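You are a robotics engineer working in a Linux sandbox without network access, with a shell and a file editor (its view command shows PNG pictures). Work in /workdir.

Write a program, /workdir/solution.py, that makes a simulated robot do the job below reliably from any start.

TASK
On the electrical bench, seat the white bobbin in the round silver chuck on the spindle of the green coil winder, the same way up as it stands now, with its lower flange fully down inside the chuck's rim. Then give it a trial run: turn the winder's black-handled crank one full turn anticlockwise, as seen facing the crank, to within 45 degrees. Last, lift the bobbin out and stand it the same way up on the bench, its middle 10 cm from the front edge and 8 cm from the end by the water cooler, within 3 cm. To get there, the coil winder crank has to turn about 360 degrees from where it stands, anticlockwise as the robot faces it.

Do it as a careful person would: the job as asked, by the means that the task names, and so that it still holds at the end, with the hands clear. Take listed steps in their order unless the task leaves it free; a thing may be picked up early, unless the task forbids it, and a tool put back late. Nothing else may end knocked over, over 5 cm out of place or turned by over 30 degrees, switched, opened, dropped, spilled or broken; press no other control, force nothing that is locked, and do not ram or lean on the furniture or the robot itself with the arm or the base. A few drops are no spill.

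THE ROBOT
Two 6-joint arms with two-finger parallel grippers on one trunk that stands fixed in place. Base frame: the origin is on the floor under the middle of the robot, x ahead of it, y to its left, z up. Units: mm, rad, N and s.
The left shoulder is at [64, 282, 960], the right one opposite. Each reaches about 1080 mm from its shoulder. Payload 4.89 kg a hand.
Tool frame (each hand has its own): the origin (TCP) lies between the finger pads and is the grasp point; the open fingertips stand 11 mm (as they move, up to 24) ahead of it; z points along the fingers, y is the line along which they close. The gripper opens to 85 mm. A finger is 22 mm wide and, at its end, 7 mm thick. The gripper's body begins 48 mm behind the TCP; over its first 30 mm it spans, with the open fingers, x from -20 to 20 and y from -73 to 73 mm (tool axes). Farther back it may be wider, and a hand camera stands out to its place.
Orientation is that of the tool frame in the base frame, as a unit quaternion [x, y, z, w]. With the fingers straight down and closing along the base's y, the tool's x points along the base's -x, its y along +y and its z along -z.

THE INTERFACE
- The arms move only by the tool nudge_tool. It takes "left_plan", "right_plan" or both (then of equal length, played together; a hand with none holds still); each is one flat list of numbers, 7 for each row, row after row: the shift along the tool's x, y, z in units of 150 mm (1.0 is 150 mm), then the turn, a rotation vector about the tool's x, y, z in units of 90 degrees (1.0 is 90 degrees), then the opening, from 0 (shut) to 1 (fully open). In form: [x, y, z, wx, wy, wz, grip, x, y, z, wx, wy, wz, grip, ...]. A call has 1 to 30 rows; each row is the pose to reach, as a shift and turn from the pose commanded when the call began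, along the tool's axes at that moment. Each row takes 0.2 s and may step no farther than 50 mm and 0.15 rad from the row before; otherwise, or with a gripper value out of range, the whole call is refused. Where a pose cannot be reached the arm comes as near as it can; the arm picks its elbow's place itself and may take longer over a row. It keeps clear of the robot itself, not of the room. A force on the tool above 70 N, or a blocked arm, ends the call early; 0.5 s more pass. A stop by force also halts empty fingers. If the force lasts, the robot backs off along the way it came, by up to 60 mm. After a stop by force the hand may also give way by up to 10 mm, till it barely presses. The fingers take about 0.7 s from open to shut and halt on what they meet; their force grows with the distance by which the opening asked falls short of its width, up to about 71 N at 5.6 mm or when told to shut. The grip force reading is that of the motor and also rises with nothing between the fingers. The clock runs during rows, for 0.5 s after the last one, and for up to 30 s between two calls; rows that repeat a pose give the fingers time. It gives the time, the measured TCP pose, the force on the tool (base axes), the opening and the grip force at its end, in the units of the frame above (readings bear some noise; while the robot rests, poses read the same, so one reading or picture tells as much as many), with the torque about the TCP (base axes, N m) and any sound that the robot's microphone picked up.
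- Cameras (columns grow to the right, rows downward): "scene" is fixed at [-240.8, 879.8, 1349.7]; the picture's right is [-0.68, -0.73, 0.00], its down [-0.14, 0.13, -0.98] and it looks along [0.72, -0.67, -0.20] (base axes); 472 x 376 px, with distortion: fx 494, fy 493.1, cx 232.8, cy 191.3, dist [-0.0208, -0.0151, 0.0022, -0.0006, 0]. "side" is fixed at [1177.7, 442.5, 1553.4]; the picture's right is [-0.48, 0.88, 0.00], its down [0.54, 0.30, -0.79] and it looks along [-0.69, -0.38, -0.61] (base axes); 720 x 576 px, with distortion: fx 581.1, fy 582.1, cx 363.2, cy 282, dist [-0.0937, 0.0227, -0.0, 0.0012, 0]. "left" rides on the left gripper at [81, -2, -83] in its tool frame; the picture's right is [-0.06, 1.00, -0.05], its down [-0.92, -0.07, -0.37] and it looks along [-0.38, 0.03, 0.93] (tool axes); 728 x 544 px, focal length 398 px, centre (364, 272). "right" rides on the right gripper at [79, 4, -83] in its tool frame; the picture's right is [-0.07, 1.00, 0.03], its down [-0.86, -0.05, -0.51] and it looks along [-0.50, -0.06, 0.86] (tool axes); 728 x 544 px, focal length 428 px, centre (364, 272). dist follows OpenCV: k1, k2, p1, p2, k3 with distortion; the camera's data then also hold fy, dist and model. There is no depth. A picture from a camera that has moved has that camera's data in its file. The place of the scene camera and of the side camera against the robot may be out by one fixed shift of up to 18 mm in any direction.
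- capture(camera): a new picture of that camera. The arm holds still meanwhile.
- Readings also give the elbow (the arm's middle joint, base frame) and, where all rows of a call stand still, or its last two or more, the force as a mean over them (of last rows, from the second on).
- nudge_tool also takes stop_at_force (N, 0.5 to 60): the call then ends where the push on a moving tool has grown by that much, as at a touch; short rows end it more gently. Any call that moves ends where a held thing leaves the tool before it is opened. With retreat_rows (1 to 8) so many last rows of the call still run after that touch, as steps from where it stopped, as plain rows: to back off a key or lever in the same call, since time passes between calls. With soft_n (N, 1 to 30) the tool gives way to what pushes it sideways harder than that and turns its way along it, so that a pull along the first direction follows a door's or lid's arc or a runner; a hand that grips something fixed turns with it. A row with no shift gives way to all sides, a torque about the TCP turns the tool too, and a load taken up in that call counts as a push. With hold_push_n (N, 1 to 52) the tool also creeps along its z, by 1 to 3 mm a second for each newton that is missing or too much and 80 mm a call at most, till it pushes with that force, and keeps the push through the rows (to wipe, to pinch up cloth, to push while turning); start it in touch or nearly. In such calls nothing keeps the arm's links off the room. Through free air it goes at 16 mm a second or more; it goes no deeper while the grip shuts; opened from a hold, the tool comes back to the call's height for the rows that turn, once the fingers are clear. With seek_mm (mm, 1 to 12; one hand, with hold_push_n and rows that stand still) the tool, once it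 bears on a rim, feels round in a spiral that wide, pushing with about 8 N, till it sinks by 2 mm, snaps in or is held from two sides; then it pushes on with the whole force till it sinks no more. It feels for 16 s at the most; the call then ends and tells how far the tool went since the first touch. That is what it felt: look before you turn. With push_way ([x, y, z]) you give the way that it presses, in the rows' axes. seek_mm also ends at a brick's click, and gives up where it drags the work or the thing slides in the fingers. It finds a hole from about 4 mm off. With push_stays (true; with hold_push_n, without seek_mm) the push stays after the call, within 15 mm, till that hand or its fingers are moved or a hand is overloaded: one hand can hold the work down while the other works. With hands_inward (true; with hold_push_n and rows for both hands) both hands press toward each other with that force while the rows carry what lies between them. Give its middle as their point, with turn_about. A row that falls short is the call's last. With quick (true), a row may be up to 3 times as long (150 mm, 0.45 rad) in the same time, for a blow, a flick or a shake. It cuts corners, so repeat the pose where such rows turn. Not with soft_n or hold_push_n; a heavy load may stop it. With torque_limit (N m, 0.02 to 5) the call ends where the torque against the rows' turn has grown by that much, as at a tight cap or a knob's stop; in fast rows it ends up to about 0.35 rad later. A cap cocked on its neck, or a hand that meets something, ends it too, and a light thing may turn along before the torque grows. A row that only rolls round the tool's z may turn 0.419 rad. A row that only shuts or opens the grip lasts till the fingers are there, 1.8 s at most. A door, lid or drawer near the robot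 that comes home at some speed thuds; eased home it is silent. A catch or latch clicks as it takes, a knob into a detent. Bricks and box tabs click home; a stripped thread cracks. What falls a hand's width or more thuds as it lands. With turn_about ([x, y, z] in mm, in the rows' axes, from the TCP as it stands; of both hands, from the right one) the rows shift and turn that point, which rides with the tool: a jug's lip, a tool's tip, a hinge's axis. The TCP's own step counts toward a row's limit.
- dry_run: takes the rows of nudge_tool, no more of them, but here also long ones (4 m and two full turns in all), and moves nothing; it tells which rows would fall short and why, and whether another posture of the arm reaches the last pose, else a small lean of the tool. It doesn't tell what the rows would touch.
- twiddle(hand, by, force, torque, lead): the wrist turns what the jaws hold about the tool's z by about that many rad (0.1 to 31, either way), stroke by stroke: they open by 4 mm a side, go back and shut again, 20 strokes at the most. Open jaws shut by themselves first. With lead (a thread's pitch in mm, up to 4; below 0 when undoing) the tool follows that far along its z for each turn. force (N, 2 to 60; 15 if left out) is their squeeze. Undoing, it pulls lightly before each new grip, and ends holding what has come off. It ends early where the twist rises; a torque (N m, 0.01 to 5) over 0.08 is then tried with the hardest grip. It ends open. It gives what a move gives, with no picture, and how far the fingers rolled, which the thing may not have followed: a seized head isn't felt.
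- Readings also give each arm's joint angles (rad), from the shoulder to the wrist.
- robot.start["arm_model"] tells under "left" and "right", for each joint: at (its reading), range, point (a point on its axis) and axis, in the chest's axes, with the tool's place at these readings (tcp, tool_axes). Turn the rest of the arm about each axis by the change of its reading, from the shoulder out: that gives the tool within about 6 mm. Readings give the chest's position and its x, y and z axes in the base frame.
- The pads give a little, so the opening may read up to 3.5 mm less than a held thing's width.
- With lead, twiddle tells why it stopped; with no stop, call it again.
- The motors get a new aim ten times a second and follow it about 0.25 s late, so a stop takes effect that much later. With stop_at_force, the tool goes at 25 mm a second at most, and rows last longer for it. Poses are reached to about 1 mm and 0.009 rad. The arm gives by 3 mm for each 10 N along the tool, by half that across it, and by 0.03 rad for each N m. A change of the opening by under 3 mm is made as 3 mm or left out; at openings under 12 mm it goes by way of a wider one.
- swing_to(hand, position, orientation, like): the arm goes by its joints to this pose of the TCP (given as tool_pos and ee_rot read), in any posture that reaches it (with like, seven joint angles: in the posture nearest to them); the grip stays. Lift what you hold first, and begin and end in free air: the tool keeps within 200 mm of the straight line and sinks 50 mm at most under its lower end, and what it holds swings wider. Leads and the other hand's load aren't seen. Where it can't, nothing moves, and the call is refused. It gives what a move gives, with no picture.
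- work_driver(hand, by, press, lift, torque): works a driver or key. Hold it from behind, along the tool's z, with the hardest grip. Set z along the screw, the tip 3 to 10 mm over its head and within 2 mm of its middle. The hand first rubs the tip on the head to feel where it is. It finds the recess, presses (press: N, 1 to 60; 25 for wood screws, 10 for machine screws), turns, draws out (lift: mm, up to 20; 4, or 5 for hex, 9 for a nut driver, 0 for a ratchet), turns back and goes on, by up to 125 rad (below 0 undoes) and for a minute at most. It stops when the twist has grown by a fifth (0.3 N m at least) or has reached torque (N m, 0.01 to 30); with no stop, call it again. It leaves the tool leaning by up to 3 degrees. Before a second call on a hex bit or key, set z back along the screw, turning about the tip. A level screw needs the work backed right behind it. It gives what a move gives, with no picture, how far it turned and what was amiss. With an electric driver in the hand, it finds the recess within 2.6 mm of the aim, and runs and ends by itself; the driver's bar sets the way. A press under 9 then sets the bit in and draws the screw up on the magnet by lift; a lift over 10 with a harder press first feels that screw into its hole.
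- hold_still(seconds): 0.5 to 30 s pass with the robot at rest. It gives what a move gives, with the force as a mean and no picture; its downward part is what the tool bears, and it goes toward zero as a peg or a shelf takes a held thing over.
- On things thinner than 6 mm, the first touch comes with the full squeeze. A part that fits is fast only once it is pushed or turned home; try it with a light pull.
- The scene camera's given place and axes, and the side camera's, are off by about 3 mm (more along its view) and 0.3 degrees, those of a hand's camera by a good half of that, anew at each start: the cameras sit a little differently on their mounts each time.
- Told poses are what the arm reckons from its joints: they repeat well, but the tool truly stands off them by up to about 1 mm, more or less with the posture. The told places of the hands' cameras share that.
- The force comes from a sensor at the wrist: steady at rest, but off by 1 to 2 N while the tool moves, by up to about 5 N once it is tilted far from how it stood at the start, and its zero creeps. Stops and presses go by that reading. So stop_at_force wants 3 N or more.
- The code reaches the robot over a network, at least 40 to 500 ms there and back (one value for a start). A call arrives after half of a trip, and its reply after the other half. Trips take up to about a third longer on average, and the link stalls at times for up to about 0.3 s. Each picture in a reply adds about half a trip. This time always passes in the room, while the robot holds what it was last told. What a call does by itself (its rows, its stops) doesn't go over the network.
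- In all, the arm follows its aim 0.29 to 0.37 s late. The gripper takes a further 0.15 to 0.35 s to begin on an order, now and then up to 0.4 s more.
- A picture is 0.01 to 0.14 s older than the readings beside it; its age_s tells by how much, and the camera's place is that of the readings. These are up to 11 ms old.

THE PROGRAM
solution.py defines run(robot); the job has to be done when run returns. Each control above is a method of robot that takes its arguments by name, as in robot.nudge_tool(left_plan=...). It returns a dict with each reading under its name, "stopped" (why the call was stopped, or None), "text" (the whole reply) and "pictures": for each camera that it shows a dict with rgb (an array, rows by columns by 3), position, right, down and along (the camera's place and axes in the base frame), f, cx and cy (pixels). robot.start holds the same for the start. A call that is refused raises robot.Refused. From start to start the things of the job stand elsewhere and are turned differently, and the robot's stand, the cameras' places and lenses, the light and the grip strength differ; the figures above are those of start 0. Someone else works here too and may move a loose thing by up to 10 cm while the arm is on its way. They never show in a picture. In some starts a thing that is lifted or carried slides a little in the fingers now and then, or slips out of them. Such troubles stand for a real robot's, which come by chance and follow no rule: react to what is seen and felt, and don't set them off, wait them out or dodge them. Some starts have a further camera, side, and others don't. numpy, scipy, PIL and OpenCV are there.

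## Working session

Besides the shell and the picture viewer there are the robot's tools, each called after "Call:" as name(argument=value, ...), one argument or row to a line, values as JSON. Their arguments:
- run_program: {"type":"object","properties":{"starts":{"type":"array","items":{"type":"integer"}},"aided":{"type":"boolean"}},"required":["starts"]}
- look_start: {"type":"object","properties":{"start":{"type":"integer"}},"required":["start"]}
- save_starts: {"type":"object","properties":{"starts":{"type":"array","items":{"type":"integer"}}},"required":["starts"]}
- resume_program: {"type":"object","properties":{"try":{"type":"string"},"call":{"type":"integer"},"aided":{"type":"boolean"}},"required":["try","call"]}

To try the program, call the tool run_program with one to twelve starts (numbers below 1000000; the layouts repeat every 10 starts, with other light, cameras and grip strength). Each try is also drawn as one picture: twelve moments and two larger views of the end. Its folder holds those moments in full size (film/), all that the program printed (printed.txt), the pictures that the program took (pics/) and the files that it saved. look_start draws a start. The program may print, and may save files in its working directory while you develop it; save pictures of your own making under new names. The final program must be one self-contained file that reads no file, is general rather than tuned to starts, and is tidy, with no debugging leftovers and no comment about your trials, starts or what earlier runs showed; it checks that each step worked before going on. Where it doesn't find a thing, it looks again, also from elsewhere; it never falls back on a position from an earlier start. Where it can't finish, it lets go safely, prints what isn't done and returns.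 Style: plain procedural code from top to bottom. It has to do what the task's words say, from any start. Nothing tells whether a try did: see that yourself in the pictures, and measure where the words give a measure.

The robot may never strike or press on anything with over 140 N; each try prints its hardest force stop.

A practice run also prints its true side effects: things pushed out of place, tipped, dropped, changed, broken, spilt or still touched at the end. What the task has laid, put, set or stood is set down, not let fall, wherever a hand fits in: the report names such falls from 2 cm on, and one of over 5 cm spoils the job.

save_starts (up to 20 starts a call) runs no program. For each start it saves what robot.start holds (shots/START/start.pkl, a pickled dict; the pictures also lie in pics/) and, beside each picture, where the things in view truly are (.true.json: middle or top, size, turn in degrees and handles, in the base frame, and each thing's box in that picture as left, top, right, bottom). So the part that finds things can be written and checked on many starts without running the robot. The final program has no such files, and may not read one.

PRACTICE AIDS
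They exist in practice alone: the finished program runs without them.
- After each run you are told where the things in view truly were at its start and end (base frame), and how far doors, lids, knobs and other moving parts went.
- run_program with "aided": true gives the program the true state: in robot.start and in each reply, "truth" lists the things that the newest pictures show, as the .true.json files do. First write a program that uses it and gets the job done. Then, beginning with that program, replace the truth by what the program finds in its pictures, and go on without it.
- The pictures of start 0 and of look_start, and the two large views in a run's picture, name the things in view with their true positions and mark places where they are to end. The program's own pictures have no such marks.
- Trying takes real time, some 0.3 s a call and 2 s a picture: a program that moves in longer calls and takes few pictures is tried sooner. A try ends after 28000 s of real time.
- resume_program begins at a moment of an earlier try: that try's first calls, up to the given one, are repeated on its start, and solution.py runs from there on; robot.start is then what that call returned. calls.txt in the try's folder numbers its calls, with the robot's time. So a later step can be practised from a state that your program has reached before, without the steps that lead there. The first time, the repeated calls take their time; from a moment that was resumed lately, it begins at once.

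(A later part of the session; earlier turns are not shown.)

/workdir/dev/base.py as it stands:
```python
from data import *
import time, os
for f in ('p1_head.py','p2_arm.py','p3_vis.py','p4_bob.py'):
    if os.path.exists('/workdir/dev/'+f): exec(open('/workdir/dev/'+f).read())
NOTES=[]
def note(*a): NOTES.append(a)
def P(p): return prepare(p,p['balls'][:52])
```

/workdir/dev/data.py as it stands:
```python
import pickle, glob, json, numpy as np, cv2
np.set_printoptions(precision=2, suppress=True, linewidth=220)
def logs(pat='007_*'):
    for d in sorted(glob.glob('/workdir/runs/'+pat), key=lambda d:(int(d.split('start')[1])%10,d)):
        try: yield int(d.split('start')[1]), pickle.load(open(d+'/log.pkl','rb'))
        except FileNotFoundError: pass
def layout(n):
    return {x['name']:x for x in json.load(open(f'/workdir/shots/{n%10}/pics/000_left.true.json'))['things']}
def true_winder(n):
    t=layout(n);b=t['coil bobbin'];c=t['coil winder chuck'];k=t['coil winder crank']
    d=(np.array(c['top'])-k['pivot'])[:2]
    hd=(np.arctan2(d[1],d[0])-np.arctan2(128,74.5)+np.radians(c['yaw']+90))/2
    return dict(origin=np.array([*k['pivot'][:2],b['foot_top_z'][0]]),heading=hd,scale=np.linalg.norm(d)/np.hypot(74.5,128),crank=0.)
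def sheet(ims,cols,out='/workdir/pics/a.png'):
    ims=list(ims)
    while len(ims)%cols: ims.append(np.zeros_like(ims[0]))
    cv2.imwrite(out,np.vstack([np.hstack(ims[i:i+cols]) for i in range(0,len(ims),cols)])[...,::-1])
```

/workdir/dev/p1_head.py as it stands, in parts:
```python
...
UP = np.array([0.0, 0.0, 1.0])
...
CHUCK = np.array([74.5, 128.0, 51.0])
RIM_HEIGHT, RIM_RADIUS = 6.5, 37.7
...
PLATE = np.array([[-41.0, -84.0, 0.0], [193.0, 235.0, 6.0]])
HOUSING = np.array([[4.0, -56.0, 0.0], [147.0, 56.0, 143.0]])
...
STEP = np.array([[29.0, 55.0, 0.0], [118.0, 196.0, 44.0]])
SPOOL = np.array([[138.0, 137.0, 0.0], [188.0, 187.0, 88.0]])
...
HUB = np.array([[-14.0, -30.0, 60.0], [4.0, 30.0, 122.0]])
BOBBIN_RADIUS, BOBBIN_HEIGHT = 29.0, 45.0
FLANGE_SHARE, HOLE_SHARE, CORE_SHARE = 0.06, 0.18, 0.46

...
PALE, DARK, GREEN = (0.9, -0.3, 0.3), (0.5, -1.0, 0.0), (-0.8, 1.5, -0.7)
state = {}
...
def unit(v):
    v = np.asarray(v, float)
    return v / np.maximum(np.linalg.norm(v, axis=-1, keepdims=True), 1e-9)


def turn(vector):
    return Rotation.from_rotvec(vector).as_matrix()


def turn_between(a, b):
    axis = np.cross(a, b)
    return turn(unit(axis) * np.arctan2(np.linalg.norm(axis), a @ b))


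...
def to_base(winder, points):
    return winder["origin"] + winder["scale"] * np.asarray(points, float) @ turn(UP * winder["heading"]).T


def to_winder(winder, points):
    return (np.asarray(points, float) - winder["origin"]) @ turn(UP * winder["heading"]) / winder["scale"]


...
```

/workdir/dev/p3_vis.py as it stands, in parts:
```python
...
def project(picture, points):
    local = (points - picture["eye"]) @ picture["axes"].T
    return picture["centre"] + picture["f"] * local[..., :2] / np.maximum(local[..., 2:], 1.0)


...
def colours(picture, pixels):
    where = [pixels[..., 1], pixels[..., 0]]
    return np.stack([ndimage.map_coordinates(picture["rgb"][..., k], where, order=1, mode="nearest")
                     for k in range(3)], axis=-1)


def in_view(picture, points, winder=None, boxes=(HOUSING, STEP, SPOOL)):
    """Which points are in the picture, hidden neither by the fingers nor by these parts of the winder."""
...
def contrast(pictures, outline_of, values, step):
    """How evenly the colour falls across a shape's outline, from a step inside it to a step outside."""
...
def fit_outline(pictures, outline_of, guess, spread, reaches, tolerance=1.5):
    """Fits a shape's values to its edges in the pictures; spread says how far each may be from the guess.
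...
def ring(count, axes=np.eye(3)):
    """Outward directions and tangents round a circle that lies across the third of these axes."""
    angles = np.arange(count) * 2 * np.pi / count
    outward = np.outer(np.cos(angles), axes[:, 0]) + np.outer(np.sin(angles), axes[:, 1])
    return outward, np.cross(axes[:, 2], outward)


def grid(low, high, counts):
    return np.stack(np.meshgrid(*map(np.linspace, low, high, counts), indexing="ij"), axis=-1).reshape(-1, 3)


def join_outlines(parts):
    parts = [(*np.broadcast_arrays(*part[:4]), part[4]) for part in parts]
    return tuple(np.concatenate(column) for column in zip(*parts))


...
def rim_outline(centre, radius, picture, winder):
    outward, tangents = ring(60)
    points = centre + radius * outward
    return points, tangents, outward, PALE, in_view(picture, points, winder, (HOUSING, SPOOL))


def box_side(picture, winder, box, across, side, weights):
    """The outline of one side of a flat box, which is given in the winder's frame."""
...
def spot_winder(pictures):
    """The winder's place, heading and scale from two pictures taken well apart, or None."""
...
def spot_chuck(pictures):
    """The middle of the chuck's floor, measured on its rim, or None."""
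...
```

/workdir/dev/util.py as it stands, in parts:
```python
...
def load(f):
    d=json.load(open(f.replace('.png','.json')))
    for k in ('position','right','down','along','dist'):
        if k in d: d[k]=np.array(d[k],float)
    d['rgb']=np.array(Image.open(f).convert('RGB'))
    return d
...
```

```bash
cd /workdir/dev && cat > p4_bob.py <<'E'

# ---------------------------------------------------------------- finding the bench's corner and the clutter

def spot_corner(pictures, winder):
    """The corner of the bench's front edge and its right end, by the cooler, in the winder's frame, or None."""
    def outline(corner, picture):
        top = np.array([[*corner, -BENCH_THICKNESS], [*(corner + 300), 0.0]])
        return join_outlines([box_side(picture, winder, top, across, 0, GREEN) for across in (0, 1)])

    corner = PLATE[0, :2] - 50
    for way in np.tile(np.eye(2), (2, 1)):
        corner = max((corner + way * (PLATE[0, :2] - margin - corner) for margin in range(20, 400, 5)),
                     key=lambda trial: contrast(pictures, outline, trial, 7))
    corner, share = fit_outline(pictures, outline, corner, [20, 20], (6, 4), tolerance=3.5)
    note('corner', corner, share)
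    return corner if share > 0.5 else None


def spot_clutter(pictures, winder, corner):
    """The places beside the winder where no picture shows the bench's bare green top."""
    local = grid([*(corner + 25), 0], [*(corner + [520, 900]), 0], (62, 110, 1))
    points = to_base(winder, local)
    on_plate = np.all((local[:, :2] > PLATE[0, :2] - 20) & (local[:, :2] < PLATE[1, :2] + 20), axis=1)
    seen, bare = np.zeros((2, len(points)), bool)
    for picture in pictures:
        shown = in_view(picture, points, winder, np.array([HOUSING, STEP, SPOOL, CRANK_SWEEP]) + [[-12], [12]])
        green = np.log(colours(picture, project(picture, points)) + 20) @ GREEN
        seen |= shown
        bare |= shown & (green > np.median(green[shown & ~on_plate]) * 0.55 + np.percentile(green[on_plate], 15) * 0.45)
    covered = ndimage.binary_opening((seen & ~bare & ~on_plate).reshape(62, 110), np.ones((3, 3)))
    return points[covered.ravel(), :2]


# ---------------------------------------------------------------- finding the bobbin

def as_bobbin(values):
    return {"foot": values[:3], "axis": turn([*values[3:5], 0.0]) @ UP, "radius": values[5], "height": values[6]}


def bobbin_outline(bobbin, picture):
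    """The bobbin's flanges and core where they stand out against their ground, and the hole in its top."""
    foot, axis, radius, height = (bobbin[key] for key in ("foot", "axis", "radius", "height"))
    outward, tangents = ring(48, turn_between(UP, axis))
    eye = picture["eye"] - foot
    side = unit(np.cross(axis, eye))
    drop = FLANGE_SHARE * height * (outward @ eye > radius)
    parts = [(radius * outward + np.outer(level - drop, axis), tangents, outward, other)
             for level, other in ((height, [0.0]), (FLANGE_SHARE * height, [height, height * (1 - FLANGE_SHARE)]))]
    parts += [(CORE_SHARE * radius * way + np.outer(np.linspace(0.2, 0.8, 6) * height, axis), axis, way,
               [FLANGE_SHARE * height, height * (1 - FLANGE_SHARE)]) for way in (side, -side)]
    outlines = [(foot + height * axis + HOLE_SHARE * radius * outward[::4], tangents[::4], -outward[::4], PALE,
                 np.ones(12, bool))]
    for points, along, out, levels in parts:
        lines = points - eye
        free = (np.abs(points @ side) > CORE_SHARE * radius + 2) | (np.ndim(out) == 1)
        free |= (points @ axis > height / 2) != (out @ eye > radius)
        for level in levels:
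            passing = points + lines * ((level - points @ axis) / (lines @ axis))[:, None]
            free &= np.linalg.norm(passing - level * axis, axis=1) > radius + 2
        outlines.append((foot + points, along, out, PALE, free))
    *outline, free = join_outlines(outlines)
    return *outline, free & in_view(picture, outline[0], state["winder"])


def fit_bobbin(pictures, bobbin, spread, reaches=(12, 8, 5, 3, 2)):
    """Measures the bobbin near a guess; spread is for its place, its level, its tilt and its size.

    Returns it with the share of its outline that was seen.
    """
    tilt = Rotation.from_matrix(turn_between(UP, bobbin["axis"])).as_rotvec()[:2]
    values, share = fit_outline(pictures, lambda trial, picture: bobbin_outline(as_bobbin(trial), picture),
                                [*bobbin["foot"], *tilt, bobbin["radius"], bobbin["height"]],
                                np.repeat(spread, [2, 1, 2, 2]), reaches)
    return as_bobbin(values), share


def ground_under(points):
    """The points of the bench, the winder's plate or step, or the chuck's floor under these points."""
    local = to_winder(state["winder"], points) * [1, 1, 0]
    for box in (PLATE, STEP):
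        local[..., 2] = np.where(np.all((local > box[0]) & (local < box[1]) | (UP > 0), axis=-1), box[1, 2], local[..., 2])
    local[..., 2] = np.where(np.linalg.norm((local - CHUCK)[..., :2], axis=-1) < RIM_RADIUS, CHUCK[2], local[..., 2])
    return to_base(state["winder"], local)


def spot_bobbin(pictures, near, span):
    """Searches the pictures for the bobbin, standing within a span of a point. Returns it, or None."""
    radius, height = state["size"]
    count = int(span / 2.5) + 1
    feet = ground_under(near + grid([-span, -span, 0], [span, span, 0], (count, count, 1)))
    feet = feet[np.all(to_winder(state["winder"], feet)[:, :2] > state["corner"], axis=1)]
    scores = np.zeros(len(feet))
    for picture in pictures:
        toward = unit((picture["eye"] - feet) * [1, 1, 0])[:, None]
        angles = np.radians([75, 105, 135, 165, 195, 225, 255, 285, -80, -50, -17, 17, 50, 80])[:, None]
        outward = np.cos(angles) * toward + np.sin(angles) * np.cross(UP, toward)
        centres = feet[:, None] + np.outer([height] * 8 + [0.0] * 6, UP)
        inside, outside = (np.log(colours(picture, project(picture, centres + (radius + step) * outward)) @ PALE + 40)
                           for step in (-7, 7))
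        even = np.minimum(inside, np.percentile(inside, 20, axis=1, keepdims=True) + 0.1)
        scores += np.tanh((even - outside) / 0.25).mean(axis=1) * in_view(picture, centres[:, 0], state["winder"])
    fits = []
    for _ in range(4):
        foot = feet[np.argmax(scores)]
        scores[np.linalg.norm(feet - foot, axis=1) < 20] = -np.inf
        guess = {"foot": foot, "axis": UP, "radius": radius, "height": height}
        fits.append(fit_bobbin(pictures, guess, (10, 3, 0.01, 0.7), (7, 5, 3)))
    bobbin, share = max(fits, key=lambda fit: fit[1])
    note('bobbin', bobbin, [round(f[1], 2) for f in fits])
    return bobbin if share > 0.65 else None
E
python - <<'E'
s=open('/workdir/dev/p1_head.py').read()
s=s.replace("BOBBIN_RADIUS, BOBBIN_HEIGHT","CRANK_SWEEP = np.array([[-80.0, -70.0, 21.0], [0.0, 70.0, 161.0]])\nBENCH_THICKNESS = 30.0\nBOBBIN_RADIUS, BOBBIN_HEIGHT")
open('/workdir/dev/p1_head.py','w').write(s)
E
cat > t3.py <<'E'
from base import *
import pickle
W={}
ims=[]
for n,L in logs():
    S=[P(p) for p in L if p['tag']=='survey']
    w=state['winder']=spot_winder(S);t=time.time()
    c=state['corner']=spot_corner(S,w);a=NOTES[-1]
    cl=spot_clutter(S,w,c)
    W[n]=(w,c)
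    state['size']=np.array([BOBBIN_RADIUS,BOBBIN_HEIGHT])*w['scale'];tb=layout(n)['coil bobbin'];tf=np.array([*tb['centre'][:2],tb['foot_top_z'][0]])
    out=[]
    for s in (S,S[:1],S[1:]):
        b=spot_bobbin(s,to_base(w,[50,150,0]),400);b=NOTES[-1];out+=[b[1]['foot']-tf,np.array(b[2])]
    print(n,c,round(a[2],2),to_base(w,[*(c+np.array([100,80])/w['scale']),0])[:2].round(),*out,round(time.time()-t,1))
    if n in (21,23,25):
      for q in S:
        g=to_base(w,grid([350,700,0],[-300,-300,0],(434,667,1)))
        im=colours(q,project(q,g)).reshape(434,667,3).astype(np.uint8).copy()
        f=lambda l:(int((700-l[1])/1.5),int((350-l[0])/1.5))
        for x in cl: cv2.circle(im,f(to_winder(w,[*x,0])),1,(255,0,0),-1)
        cv2.line(im,f(c),f(c+[100,0]),(255,255,0));cv2.line(im,f(c),f(c+[0,100]),(255,255,0))
        ims.append(im)
sheet(ims,2)
pickle.dump(W,open('W7.pkl','wb'))
E
python t3.py
```

```text
20 [-191.68 -191.66] 0.89 [ 661. -101.] [-2.35 -2.58  4.27] [0.84 0.32 0.3  0.09] [ 2.18 -2.44  2.12] [0.97 0.38 0.39 0.  ] [-2.46 -1.17  2.15] [1.   0.3  0.44 0.26] 1.0
21 [-188.39 -192.95] 1.0 [516. -65.] [-0.07 -1.38  0.36] [1.   0.38 0.14 0.2 ] [ 0.51 -1.63 -0.67] [1.   0.29 0.33 0.34] [ 0.96 -0.4  -0.65] [1.   0.37 0.5  0.5 ] 1.0
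22 [-194.9  -191.16] 1.0 [ 681. -155.] [ 1.72 -1.1   0.78] [0.72 0.13 0.09 0.33] [ 3.19 -1.53 -0.3 ] [1.   0.33 0.36 0.38] [-0.65 -0.99 -1.02] [1.   0.33 0.33 0.3 ] 1.0
23 [-198.6  -194.17] 1.0 [ 834. -113.] [ 0.96 -0.18 -2.09] [1.   0.22 0.19 0.15] [ 2.99 -0.38 -5.42] [1.   0.47 0.17 0.25] [ 4.01  3.7  -5.4 ] [1.   0.26 0.42 0.21] 0.9
24 [-194.02 -192.63] 1.0 [ 687. -110.] [ 1.96 -0.75  0.02] [0.98 0.4  0.22 0.43] [ 3.01 -1.06 -0.89] [1.   0.28 0.44 0.31] [ 1.53 -0.2  -1.26] [1.   0.41 0.34 0.41] 0.9
25 [-188.44 -190.8 ] 0.9 [ 638. -274.] [ 3.7   2.06 -3.79] [0.62 0.36 0.12 0.14] [ 5.38  1.87 -6.34] [1.   0.34 0.25 0.  ] [ 0.45  2.6  -6.91] [1.   0.38 0.16 0.33] 1.0
36 [-194.28 -194.25] 1.0 [ 701. -183.] [ 1.34 -1.08 -2.77] [0.92 0.19 0.28 0.11] [ 3.97 -2.89 -5.76] [1.   0.36 0.33 0.26] [ 2.37  0.48 -5.44] [0.96 0.34 0.17 0.21] 0.9
27 [-194.   -191.45] 1.0 [672. -77.] [-2.28 -0.53  0.73] [1.   0.39 0.14 0.29] [-0.6  -0.82 -1.02] [1.   0.3  0.26 0.36] [-2.03  0.9  -1.64] [1.   0.32 0.47 0.48] 0.9
28 [-194.49 -192.34] 0.9 [ 648. -191.] [-4.07 -4.33  1.71] [0.81 0.32 0.27 0.38] [-4.34 -4.33  1.61] [1.   0.26 0.54 0.44] [-1.3  -3.1   1.17] [1.   0.29 0.37 0.49] 1.0
29 [-195.36 -192.3 ] 1.0 [ 658. -284.] [ 2.05 -1.36 -2.37] [1.   0.4  0.12 0.37] [ 3.52 -2.29 -5.09] [1.   0.42 0.48 0.22] [ 2.54  0.35 -5.32] [1.   0.4  0.43 0.51] 1.0
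```

View /workdir/pics/a.png

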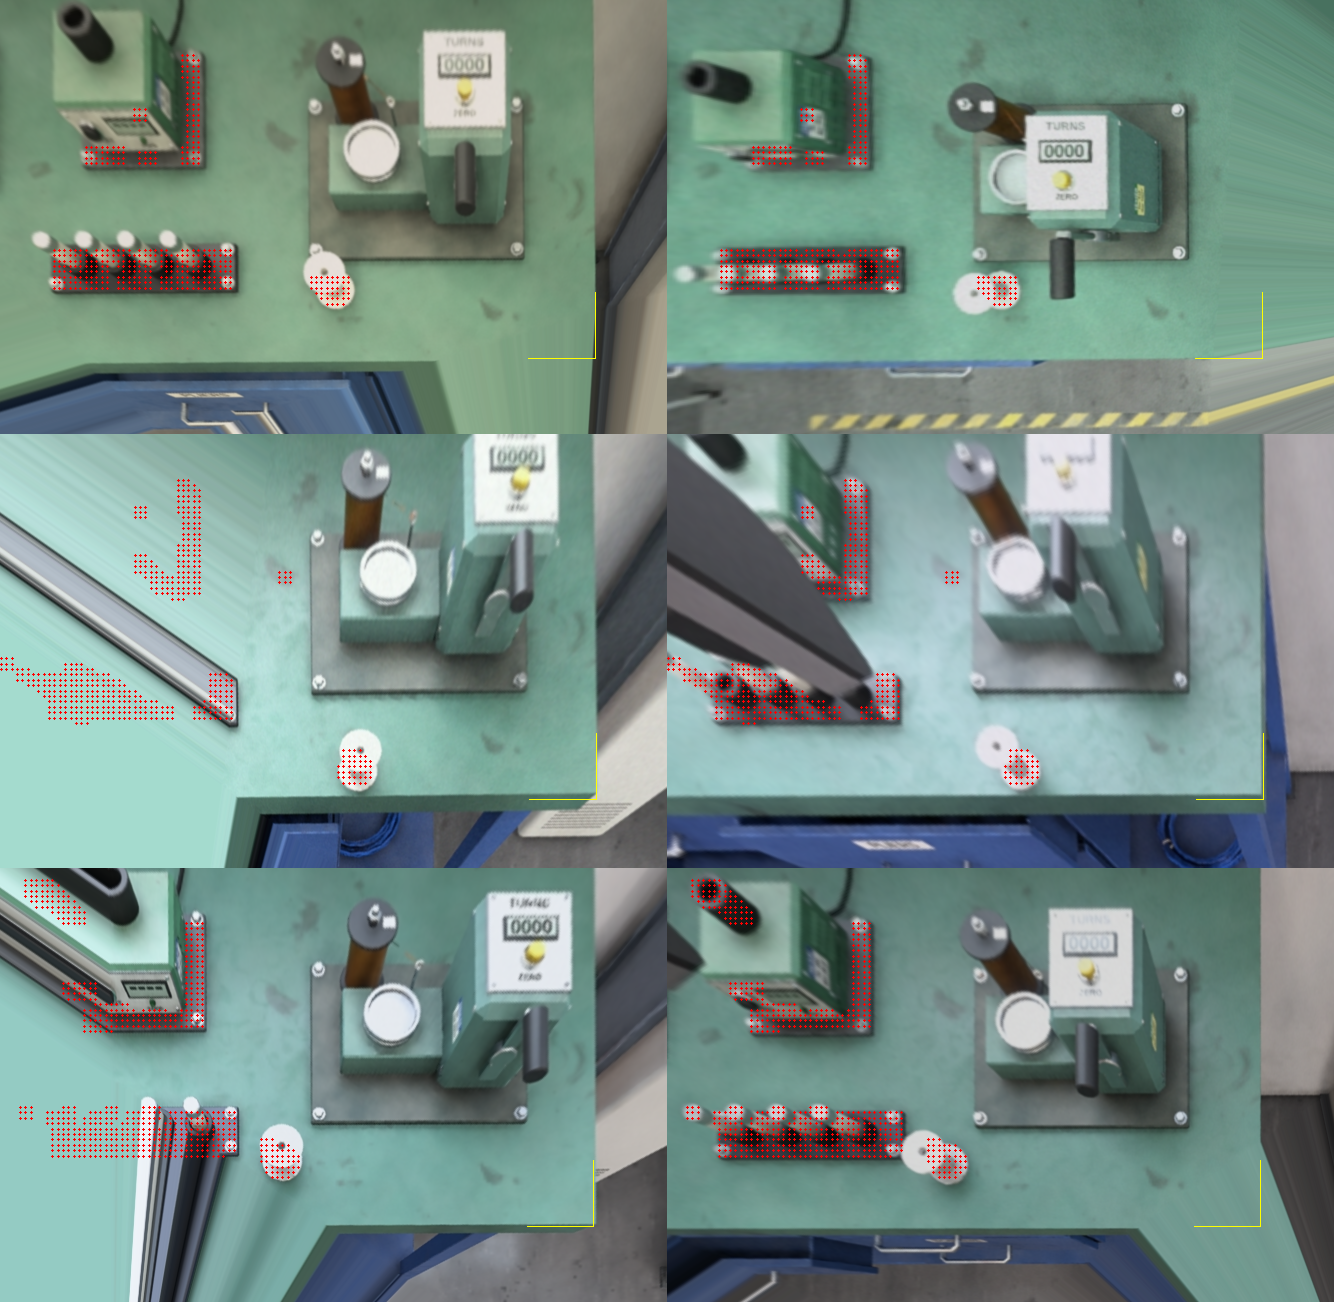

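```bash
cd /workdir/dev && sed -i 's/BENCH_THICKNESS = 30.0/BENCH_THICKNESS = 35.0/' p1_head.py && cat > t4.py <<'E'
import base
from base import *
import pickle
W=pickle.load(open('W7.pkl','rb'))
for n,L in logs():
    w,c=state['winder'],state['corner']=W[n]
    state['size']=np.array([BOBBIN_RADIUS,BOBBIN_HEIGHT])*w['scale']
    B=[P(p) for p in L if p['tag']=='bobbin'][-3:]
    tb=L[7]['truth']['coil bobbin'];tf=np.array([*tb['centre'][:2],tb['foot_top_z'][0]])
    b=spot_bobbin(B[-1:],tf,130)
    b,sh=fit_bobbin(B,b,(5,5,0.001,2))
    def ol(v,p):
        base.FLANGE_SHARE,base.HOLE_SHARE,base.CORE_SHARE=v[7:]
        return bobbin_outline(as_bobbin(v),p)
    v,s2=fit_outline(B,ol,[*b['foot'],0,0,b['radius'],b['height'],FLANGE_SHARE,HOLE_SHARE,CORE_SHARE],[5,5,5,1e-3,1e-3,2,2,.03,.03,.05],(5,3,2))
    base.FLANGE_SHARE,base.HOLE_SHARE,base.CORE_SHARE=FLANGE_SHARE,HOLE_SHARE,CORE_SHARE
    print(n,b['foot']-tf,'D %.1f H %.1f'%(2*b['radius'],b['height']),tb['size'],'%.2f %.2f'%(sh,s2),v[5:7]*[2,1],v[7:]*100,np.array(tb['size'][1:])/w['scale'])
E
python t4.py
```

```text
20 [-0.12 -3.03  2.91] D 57.9 H 42.5 [58.0, 58.0, 45.0] 0.98 1.00 [58.03 41.85] [ 4.84 16.83 46.  ] [57.95 44.96]
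21 [-0.92 -0.6   2.61] D 50.5 H 38.9 [51.0, 51.0, 41.0] 0.98 0.98 [50.63 38.51] [ 4.42 17.2  46.  ] [57.26 46.03]
22 [ 2.88 -0.11  1.51] D 58.0 H 42.4 [58.0, 58.0, 45.0] 0.98 0.98 [58.09 41.93] [ 5.47 17.15 46.  ] [59.22 45.95]
23 [-0.92  0.02  0.84] D 50.3 H 36.3 [50.0, 50.0, 38.0] 0.96 1.00 [50.34 35.72] [ 4.94 16.95 46.  ] [56.99 43.31]
24 [ 1.02 -0.28  1.  ] D 51.6 H 37.9 [52.0, 52.0, 40.0] 1.00 1.00 [51.65 37.34] [ 5.49 17.21 46.  ] [57.71 44.39]
25 [0.82 1.04 5.14] D 58.4 H 41.1 [58.0, 58.0, 44.0] 0.99 1.00 [58.45 40.31] [ 4.74 17.23 46.  ] [58.04 44.03]
36 [ 7.1  32.49 -6.95] D 53.4 H 39.9 [51.0, 51.0, 41.0] 0.35 0.36 [54.09 39.74] [ 5.63 17.07 46.  ] [56.14 45.13]
27 [-1.08  2.05  3.2 ] D 52.8 H 39.4 [53.0, 53.0, 42.0] 0.98 0.98 [52.83 38.95] [ 5.56 17.02 46.  ] [58.49 46.35]
28 [-4.08 -2.85  1.83] D 55.3 H 42.5 [56.0, 56.0, 46.0] 1.00 1.00 [55.36 41.97] [ 4.76 16.66 46.  ] [57.47 47.2 ]
29 [0.69 0.02 0.11] D 55.7 H 41.9 [56.0, 56.0, 43.0] 0.94 0.93 [55.84 41.49] [ 5.3  17.13 46.  ] [57.64 44.26]
```

```bash
cd /workdir/dev && cat > v2.py <<'E'
from base import *
ims=[]
for n,L in logs():
    print(n,[(p['tag'][:2],*map(int,p['truth']['coil bobbin']['centre']),p['truth']['coil bobbin'].get('tilt')) for p in L[1:] if 'coil bobbin' in p['truth']]) if n in (36,25,27) else 0
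    if n not in (20,23,25): continue
    for i in (7,8,11):
        p=L[i];q=P(p);b=p['truth']['coil bobbin'];X=np.array([*b['centre'][:2],b['foot_top_z'][0]+8])
        c=project(q,X);d=np.linalg.norm(X-q['eye']);h=int(42*q['f']/d)
        im=cv2.getRectSubPix(np.ascontiguousarray(p['rgb']),(2*h,2*h),tuple(map(float,c)))
        ims.append(cv2.resize(im[::-1,::-1],(460,460),interpolation=cv2.INTER_CUBIC))
sheet(ims,3)
E
python v2.py
```

```text
25 [('su', 663, 110, 914, 0), ('ch', 663, 110, 914, 0), ('ch', 663, 110, 914, 0), ('ch', 663, 110, 914, 0), ('bo', 663, 110, 914, 0), ('bo', 663, 110, 914, 0), ('bo', 663, 110, 914, 0), ('op', 663, 110, 914, 0), ('he', 662, 109, 914, 0), ('he', 816, -50, 992, 1), ('he', 818, -50, 978, 1), ('he', 816, -49, 967, 1), ('se', 816, -50, 964, 0), ('cr', 816, -50, 964, 0), ('cr', 816, -50, 964, 0), ('se', 817, -49, 964, 0), ('se', 817, -49, 964, 0), ('se', 817, -49, 964, 0), ('op', 817, -49, 964, 0), ('he', 816, -50, 964, 0), ('he', 640, -266, 989, 0), ('he', 640, -266, 923, 0), ('he', 640, -267, 914, 0), ('st', 640, -266, 914, 0)]
36 [('su', 652, 62, 846, 0), ('ch', 652, 62, 846, 0), ('ch', 652, 62, 846, 0), ('ch', 652, 62, 846, 0), ('bo', 652, 62, 846, 0), ('bo', 652, 62, 846, 0), ('bo', 652, 62, 846, 0), ('op', 652, 62, 846, 0), ('he', 652, 62, 846, 0), ('he', 654, 98, 846, 180), ('he', 654, 98, 846, 180), ('he', 654, 98, 846, 180), ('se', 654, 98, 846, 180), ('cr', 654, 98, 846, 180), ('cr', 654, 98, 846, 180), ('se', 654, 98, 846, 180), ('se', 654, 98, 846, 180), ('se', 654, 98, 846, 180), ('bo', 654, 98, 846, 180), ('op', 654, 98, 846, 180), ('he', 654, 98, 846, 180), ('he', 654, 98, 846, 180), ('he', 654, 98, 846, 180), ('he', 654, 98, 846, 180), ('st', 654, 98, 846, 180)]
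27 [('su', 721, 265, 847, 0), ('ch', 721, 265, 847, 0), ('ch', 721, 265, 847, 0), ('ch', 721, 265, 847, 0), ('bo', 721, 265, 847, 0), ('bo', 721, 265, 847, 0), ('bo', 721, 265, 847, 0), ('op', 721, 265, 847, 0), ('he', 720, 265, 847, 0), ('he', 807, 141, 917, 0), ('he', 807, 141, 902, 1), ('he', 807, 141, 893, 0), ('se', 807, 141, 893, 0), ('cr', 807, 141, 893, 0), ('cr', 807, 141, 893, 0), ('se', 807, 141, 893, 0), ('se', 807, 141, 893, 0), ('se', 807, 141, 893, 0), ('op', 807, 141, 893, 0), ('he', 807, 141, 893, 0), ('he', 684, -73, 918, 0), ('he', 684, -73, 856, 0), ('he', 684, -73, 847, 0), ('st', 684, -73, 847, 0)]
```

View /workdir/pics/a.png

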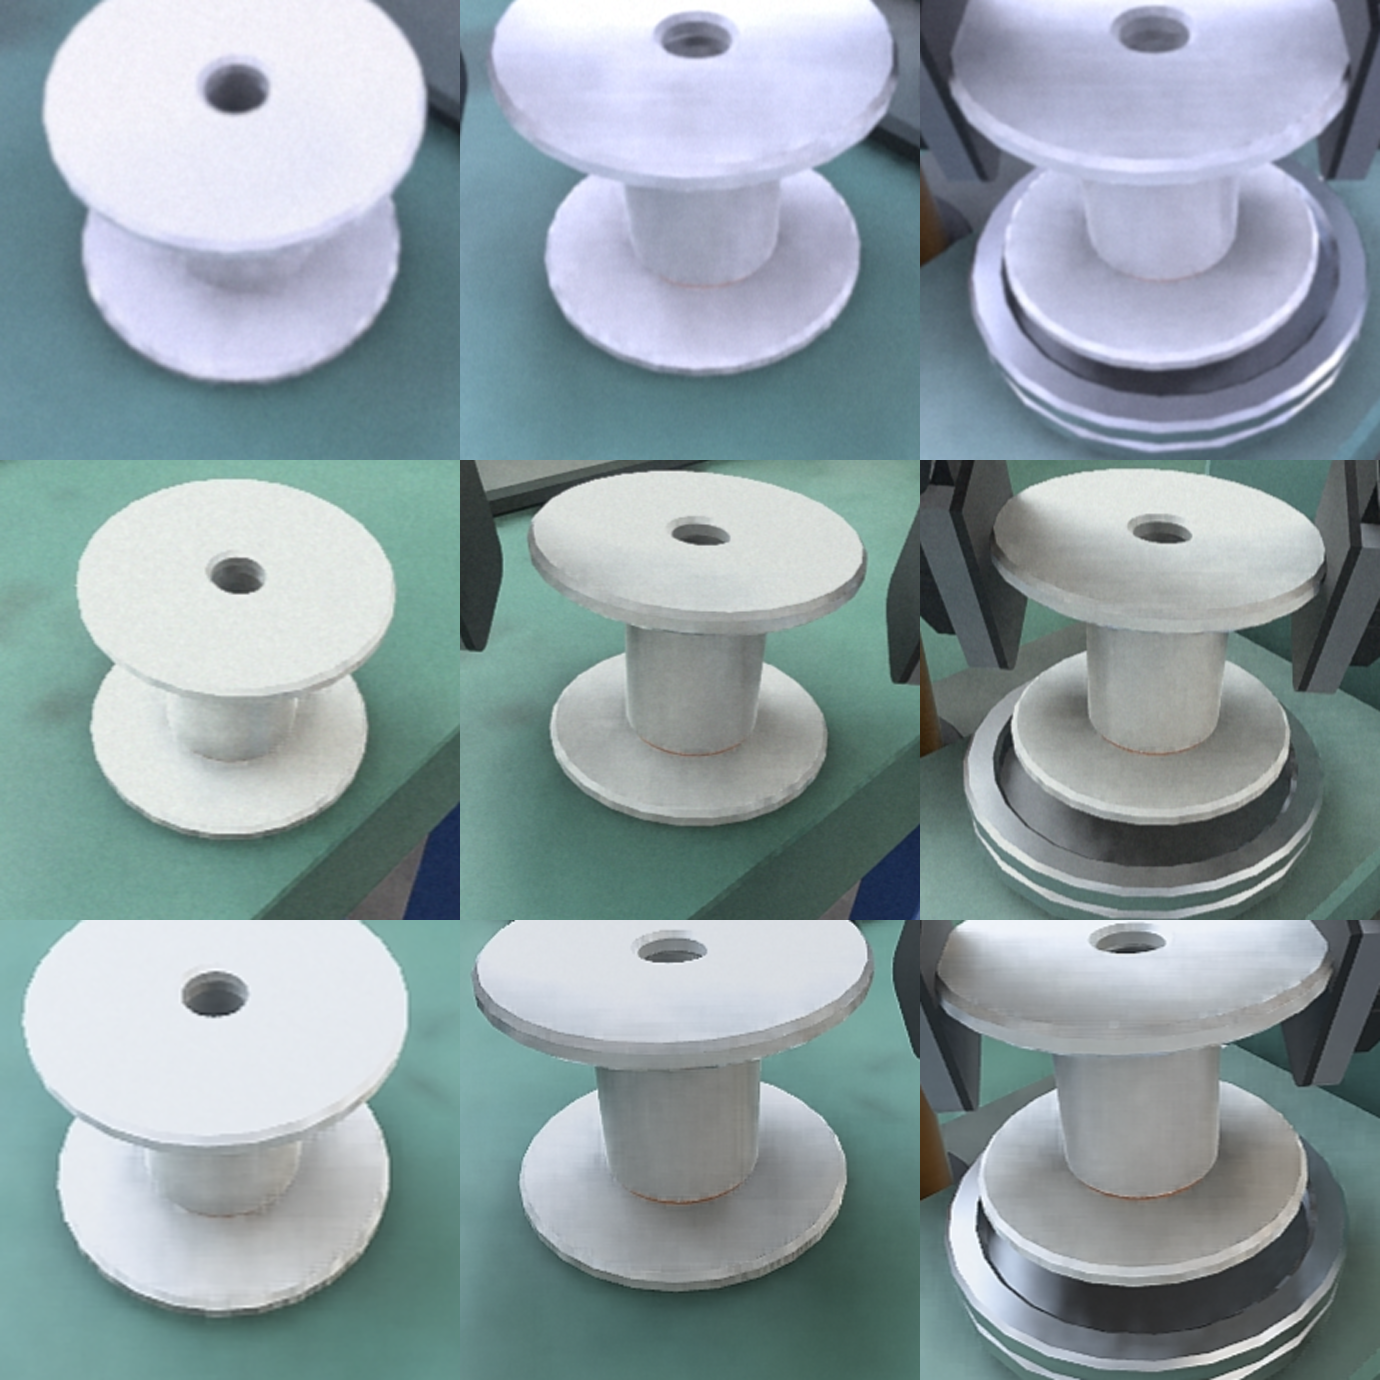

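```bash
cd /workdir/dev && cat > v2.py <<'E'
from base import *
ims=[]
for n,L in logs('007_start36'):
    for i in (7,8,9,19,20,21):
        p=L[i];q=P(p);b=p['truth']['coil bobbin'];X=np.array(b['centre']);print(p['tag'],b,p['width'],p['pose'][0])
        c=project(q,X);d=np.linalg.norm(X-q['eye']);h=int(45*q['f']/d)
        im=cv2.getRectSubPix(np.ascontiguousarray(p['rgb']),(2*h,2*h),tuple(map(float,c)))
        ims.append(cv2.resize(im[::-1,::-1],(460,460),interpolation=cv2.INTER_CUBIC))
sheet(ims,3)
E
python v2.py; cat /workdir/runs/007_start36/printed.txt | cut -c1-400; sed -n 18,34p /workdir/runs/007_start36/calls.txt | cut -c1-200; ls /workdir/runs/007_start36
```

```text
bobbin {'name': 'coil bobbin', 'centre': [652.0, 62.0, 846.0], 'size': [51.0, 51.0, 41.0], 'yaw': 10.0, 'tilt': 0, 'foot_top_z': [826.0, 866.0]} 69.1 [647.2  66.6 921.3]
open {'name': 'coil bobbin', 'centre': [652.0, 62.0, 846.0], 'size': [51.0, 51.0, 41.0], 'yaw': 10.0, 'tilt': 0, 'foot_top_z': [826.0, 866.0]} 69.1 [652.2  62.2 861.6]
held {'name': 'coil bobbin', 'centre': [652.0, 62.0, 846.0], 'size': [51.0, 51.0, 41.0], 'yaw': 10.0, 'tilt': 0, 'foot_top_z': [826.0, 866.0]} 50.6 [652.2  62.2 862. ]
bobbin {'name': 'coil bobbin', 'centre': [654.0, 98.0, 846.0], 'size': [51.0, 51.0, 41.0], 'yaw': 120.0, 'tilt': 180, 'foot_top_z': [826.0, 866.0]} 69.4 [645.7 106.3 968.1]
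open {'name': 'coil bobbin', 'centre': [654.0, 98.0, 846.0], 'size': [51.0, 51.0, 41.0], 'yaw': 120.0, 'tilt': 180, 'foot_top_z': [826.0, 866.0]} 69.1 [654.5  97.9 909.1]
held {'name': 'coil bobbin', 'centre': [654.0, 98.0, 846.0], 'size': [51.0, 51.0, 41.0], 'yaw': 120.0, 'tilt': 180, 'foot_top_z': [826.0, 866.0]} 0.0 [654.4  97.9 909.2]
50.6 18.5; 50.6 41.5; 50.6 70.9; None stopped in row 6 (left hand): the held thing left the tool; the commanded pose is now the measured one False [ 0.2 -0.4 -4.8] [-0.7, 0.0, 0.0]
21.1 [ 4.  3.  3.  6.  8. 19.  3. 15.  3. 11.]
moved [839.  33. 909.] [654.0, 98.0, 846.0]
48.3 0.1; 45.1 0.0; 0.0 59.5; None None None False [-0.2  0.2 -5.2] [0.2, 0.5, -0.4]
18 23.4 s nudge_tool
19 23.5 s capture
20 25.9 s nudge_tool
21 27.9 s nudge_tool
22 29.6 s nudge_tool
23 29.8 s capture
24 32.0 s nudge_tool
25 33.8 s nudge_tool
26 34.0 s capture
27 36.0 s nudge_tool
28 36.1 s capture
29 38.9 s nudge_tool
30 39.0 s capture
31 41.6 s nudge_tool
32 43.8 s nudge_tool
33 43.9 s capture
34 47.9 s nudge_tool
calls.txt
film
film.png
log.pkl
pics
printed.txt
solution.py
```

View /workdir/pics/a.png

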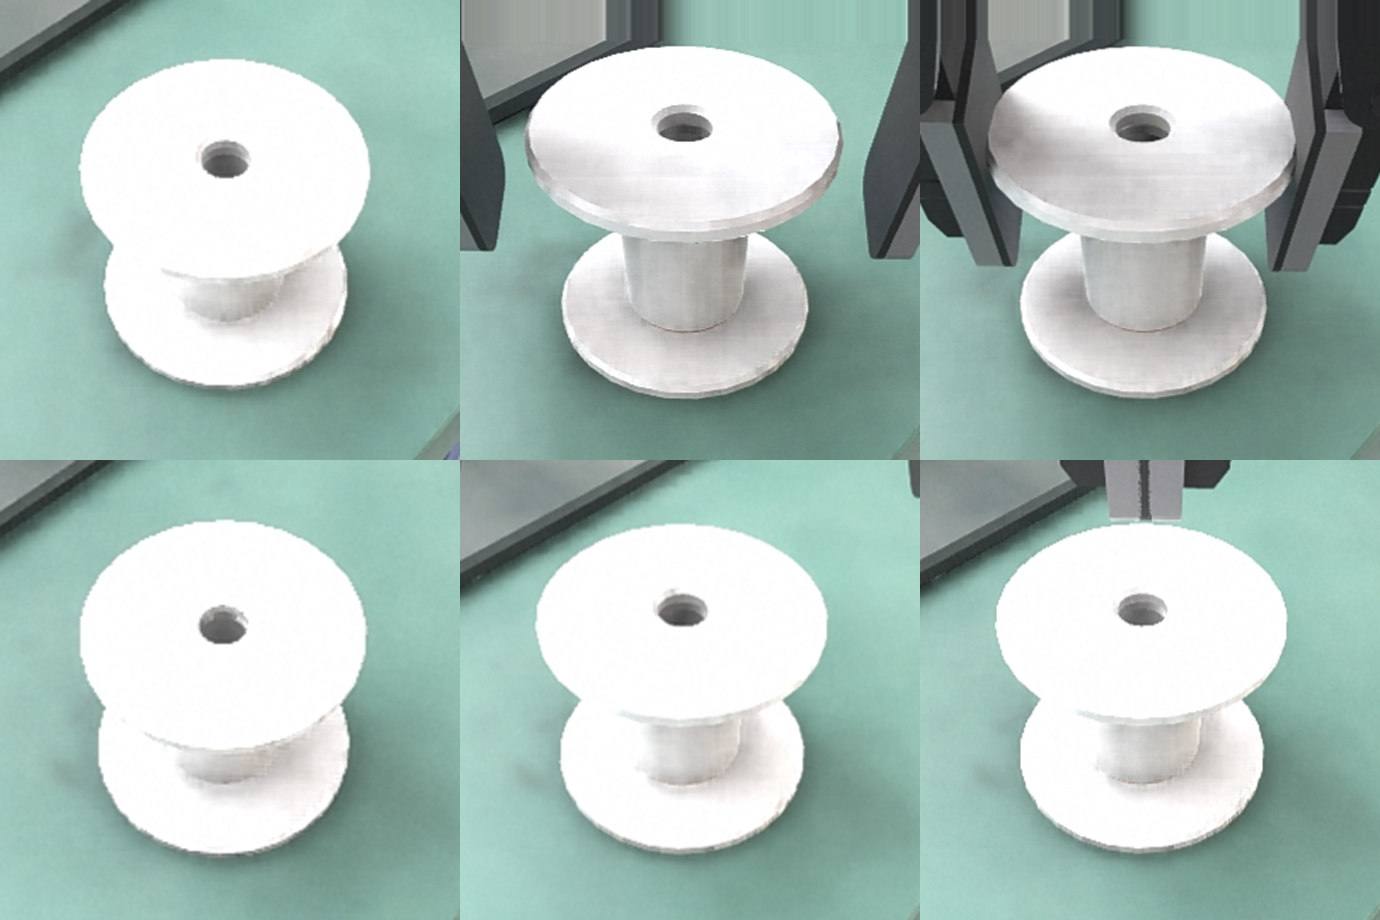

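```bash
cd /workdir/dev && python - <<'E'
s=open('p1_head.py').read()
s=s.replace("0.06, 0.18, 0.46","0.052, 0.171, 0.42");open('p1_head.py','w').write(s)
s=open('p4_bob.py').read()
s=s.replace("spread is for its place, its level, its tilt and its size","spread is for its place, level, tilt, radius and height").replace("[2, 1, 2, 2]","[2, 1, 2, 1, 1]").replace("(10, 3, 0.01, 0.7)","(10, 3, 0.01, 0.7, 1)")
a=s.index("def spot_bobbin")
s=s[:a]+'''def spot_bobbin(picture):
    """Searches a picture for the bobbin, standing anywhere on or round the winder. Returns it, or None."""
    winder, (radius, height) = state["winder"], state["size"]
    feet = ground_under(to_base(winder, grid([*state["corner"], 0], [*(state["corner"] + [520, 900]), 0], (105, 180, 1))))
    feet = feet[in_view(picture, feet + UP * height, winder)]
    toward = unit((picture["eye"] - feet) * [1, 1, 0])[:, None]
    angles = np.radians([75, 105, 135, 165, 195, 225, 255, 285, -80, -50, -17, 17, 50, 80])[:, None]
    outward = np.cos(angles) * toward + np.sin(angles) * np.cross(UP, toward)
    centres = feet[:, None] + np.outer([height] * 8 + [0.0] * 6, UP)
    inside, outside = (np.log(colours(picture, project(picture, centres + (radius + step) * outward)) @ PALE + 80)
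                       for step in (-7, 7))
    even = np.minimum(inside, np.sort(inside, axis=1)[:, 2:3] + 0.1)
    feet = feet[np.argsort(np.tanh((outside - even) / 0.2).mean(axis=1))]
    fits = []
    while len(feet) and len(fits) < 4:
        guess = {"foot": feet[0], "axis": UP, "radius": radius, "height": height}
        fits.append(fit_bobbin([picture], guess, (10, 3, 0.04, 0.7, 1), (8, 5, 4, 3)))
        feet = feet[np.linalg.norm(feet - feet[0], axis=1) > 20]
    bobbin, share = max(fits, key=lambda fit: fit[1], default=(None, 0))
    note('bobbin', bobbin, [round(f[1], 2) for f in fits])
    return bobbin if share > 0.7 else None
'''
open('p4_bob.py','w').write(s)
E
cat > t4.py <<'E'
import base
from base import *
import pickle
W=pickle.load(open('W7.pkl','rb'))
def tilt(b): return np.degrees(b['axis'][:2])
for n,L in logs():
    w,c=state['winder'],state['corner']=W[n]
    state['size']=np.array([BOBBIN_RADIUS,BOBBIN_HEIGHT-2])*w['scale']
    B=[P(p) for p in L[5:8]]
    ch=spot_chuck([P(p) for p in L[2:5]]);tc=np.array(layout(n)['coil winder chuck']['top'])
    def tf(i):
        tb=L[i]['truth']['coil bobbin'];return np.array([*tb['centre'][:2],tb['foot_top_z'][0]])
    b=spot_bobbin(B[-1])
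    b,sh=fit_bobbin(B,b,(5,5,0.001,2,2));state['size']=b['radius'],b['height']
    out=[]
    p0,A0=L[8]['pose']
    for i in (8,9,10,11,12):
        if n==36 and i>9: break
        p,A=L[i]['pose']
        g=dict(b,foot=p+A@A0.T@(b['foot']-p0),axis=A@A0.T@UP)
        h,s=fit_bobbin([P(L[i])],g,(5,5,0.1,0.05,1),(25,14,8,5,3,2))
        if i==8:
            def ol(v,p):
                base.FLANGE_SHARE,base.HOLE_SHARE,base.CORE_SHARE=v[7:]
                return bobbin_outline(as_bobbin(v),p)
            v,s2=fit_outline([P(L[8])],ol,[*h['foot'],0,0,b['radius'],b['height'],FLANGE_SHARE,HOLE_SHARE,CORE_SHARE],[5,5,5,1e-3,1e-3,.01,2,.03,.03,.05],(5,3,2))
            base.FLANGE_SHARE,base.HOLE_SHARE,base.CORE_SHARE=FLANGE_SHARE,HOLE_SHARE,CORE_SHARE
            print(n,'open',h['foot']-b['foot'],tilt(h),round(s,2),v[7:]*100,round(v[6]-b['height'],1))
        if i>9: out+=[(h['foot']-ch-(tf(i)-tc)).round(1),tilt(h).round(1),round(s,2),'|']
    print('   ',*out)
    if n==36: continue
    S=[P(p) for p in L[16:19]]
    q=spot_bobbin(S[-1]);a=NOTES[-1]
    h,s=fit_bobbin(S,dict(b,foot=ch),(5,5,0.1,0.05,0.3))
    print('    seated',a[1]['foot']-ch,np.array(a[2]),(h['foot']-ch),tf(18)-tc,tilt(h),round(s,2))
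E
python t4.py
```

```text
20 open [-0.17 -0.22 -1.35] [-0.49  0.19] 0.92 [ 5.05 16.91 42.  ] 1.1
    [ 1.3 -0.5  0.9] [-0.5  0.1] 0.95 | [ 1.3 -1.2  0.9] [-0.7  0.5] 0.91 | [ 2.  -1.8  1.3] [-0.7  1. ] 0.86 |
    seated [ 1.82 -0.81  0.71] [0.94 0.2  0.11 0.  ] [ 1.67 -0.61  1.08] [0. 1. 0.] [-0.47  0.97] 0.91
21 open [ 0.19  0.09 -0.86] [0.04 0.01] 0.83 [ 5.28 16.89 42.  ] 1.3
    [ 0.3 -0.4  1.6] [0.  0.3] 1.0 | [ 0.2 -0.5  2.2] [ 0.2 -0.1] 1.0 | [-0.  -1.7  2.6] [0.4 0.8] 0.84 |
    seated [-1.49 -7.41  3.18] [0.31 0.2  0.   0.  ] [ 3.18 -0.04 -2.63] [0. 0. 0.] [-1.52 -1.37] 0.96
22 open [-0.12  0.14 -0.42] [0.06 0.09] 0.86 [ 5.32 17.27 42.  ] 1.2
    [ 0.9 -1.   0.9] [-0.1 -0.1] 0.97 | [ 1.1 -0.2  0.9] [-0.  -0.2] 0.97 | [ 1.1 -2.   2.2] [-0.3  0.5] 0.83 |
    seated [ 2.48 -2.43  0.16] [0.96 0.   0.   0.2 ] [ 1.63 -1.58  1.93] [1. 0. 0.] [-0.35  0.74] 0.96
23 open [-0.38  0.4  -0.45] [-0.3   0.54] 0.84 [ 5.6 17.5 42. ] 1.0
    [-0.1 -0.4  2.8] [-0.6  0.1] 0.96 | [-0.3 -0.3  3. ] [-0.1  0.3] 0.94 | [ 1.1 -2.2  2.2] [-0.1  1.7] 0.53 |
    seated [ 7.01 -4.43 -1.45] [0.85 0.   0.19 0.  ] [ 1.54 -1.5   2.2 ] [0. 0. 0.] [-0.78  0.73] 0.91
24 open [ 0.68 -0.35 -0.34] [-0.7   0.47] 0.9 [ 5.54 17.28 42.  ] -0.6
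    [ 0.1 -0.3  1.8] [-0.2  1.1] 1.0 | [-0.5 -0.4  1.3] [-0.   0.4] 1.0 | [ 0.2 -1.   1.8] [-0.5  0.5] 0.95 |
    seated [ 1.57 -1.34  0.86] [0.99 0.23 0.   0.  ] [ 1.17 -0.9   1.9 ] [1. 0. 0.] [-0.4   0.71] 0.99
25 open [-0.62  0.56 -0.55] [-0.52  0.18] 0.89 [ 5.25 18.21 42.  ] 1.3
    [0.1 0.2 4.7] [ 0.6 -0.6] 0.92 | [-0.5  0.1  5.2] [ 0.9 -0.2] 0.96 | [-3.1  2.3  6. ] [-3.5  2.4] 0.53 |
    seated [ 4.49 -3.91 -1.95] [0.21 0.76 0.   0.  ] [-0.89  1.    3.42] [-1.  2.  0.] [-0.74  1.02] 0.79
36 open [ 0.18  0.04 -1.22] [-0.22  0.4 ] 0.92 [ 5.3  17.02 42.  ] 1.2
   
27 open [ 0.2  -0.63 -0.51] [0.06 0.59] 0.86 [ 4.53 17.27 42.  ] 0.4
    [ 1.2 -0.3  2.5] [-0.2  0.3] 0.98 | [ 0.8 -0.3  2.3] [0.3 0. ] 1.0 | [ 1.8 -0.8  2.4] [-0.3  0.4] 0.93 |
    seated [ 2.61 -2.05 -0.31] [0.96 0.19 0.   0.  ] [ 1.46 -0.99  2.75] [0. 0. 0.] [-0.16  0.57] 0.91
28 open [ 0.5  -0.06 -0.16] [-0.37  0.7 ] 0.77 [ 1.97 17.56 42.  ] 0.7
    [ 1.7 -1.4 -0.1] [-0.4  0.6] 0.93 | [ 1.8 -0.6 -0. ] [-0.6  0.1] 0.91 | [ 1.9 -1.4  1.2] [-0.4  0.9] 0.78 |
    seated [ 1.84 -1.54  1.1 ] [0.94 0.21 0.   0.28] [ 1.73 -1.5   1.09] [0. 0. 0.] [0.04 0.6 ] 0.94
29 open [ 0.08  0.22 -0.12] [-0.54  0.54] 0.91 [ 6.09 17.13 42.  ] 0.5
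    [ 0.6 -0.2  3. ] [-1.   1.6] 0.96 | [ 0.2 -0.1  2.6] [-0.6  1.5] 0.9 | [ 2.6 -0.9  2.6] [-1.   1.8] 0.7 |
    seated [ 1.21 -3.23 -2.59] [0.91 0.2  0.18 0.23] [-0.08 -2.65 -1.07] [ 0. -1.  0.] [-0.79  1.29] 0.92
```

```bash
cd /workdir/dev && cat > v2.py <<'E'
from base import *
W=pickle.load(open('W7.pkl','rb'))
ims=[]
for n,L in logs():
    if n in (24,): continue
    w,c=state['winder'],state['corner']=W[n]
    ch=spot_chuck([P(p) for p in L[2:5]]);v=NOTES[-1][1]
    q=P(L[4]);c=project(q,v[:3]);k=460/(90*q['f']/np.linalg.norm(v[:3]-q['eye']))
    M=np.array([[-k,0,230+k*c[0]],[0,-k,200+k*c[1]]])
    im=cv2.warpAffine(np.ascontiguousarray(L[4]['rgb']),M,(460,440),flags=cv2.INTER_CUBIC)
    o=rim_outline(v[:3],v[3],q,w)
    for x in project(q,o[0][o[4]]): cv2.circle(im,tuple(np.round(M@[*x,1]).astype(int)),1,(255,0,0),-1)
    ims.append(im)
sheet(ims,3)
E
python v2.py
```

```text
(no output)
```

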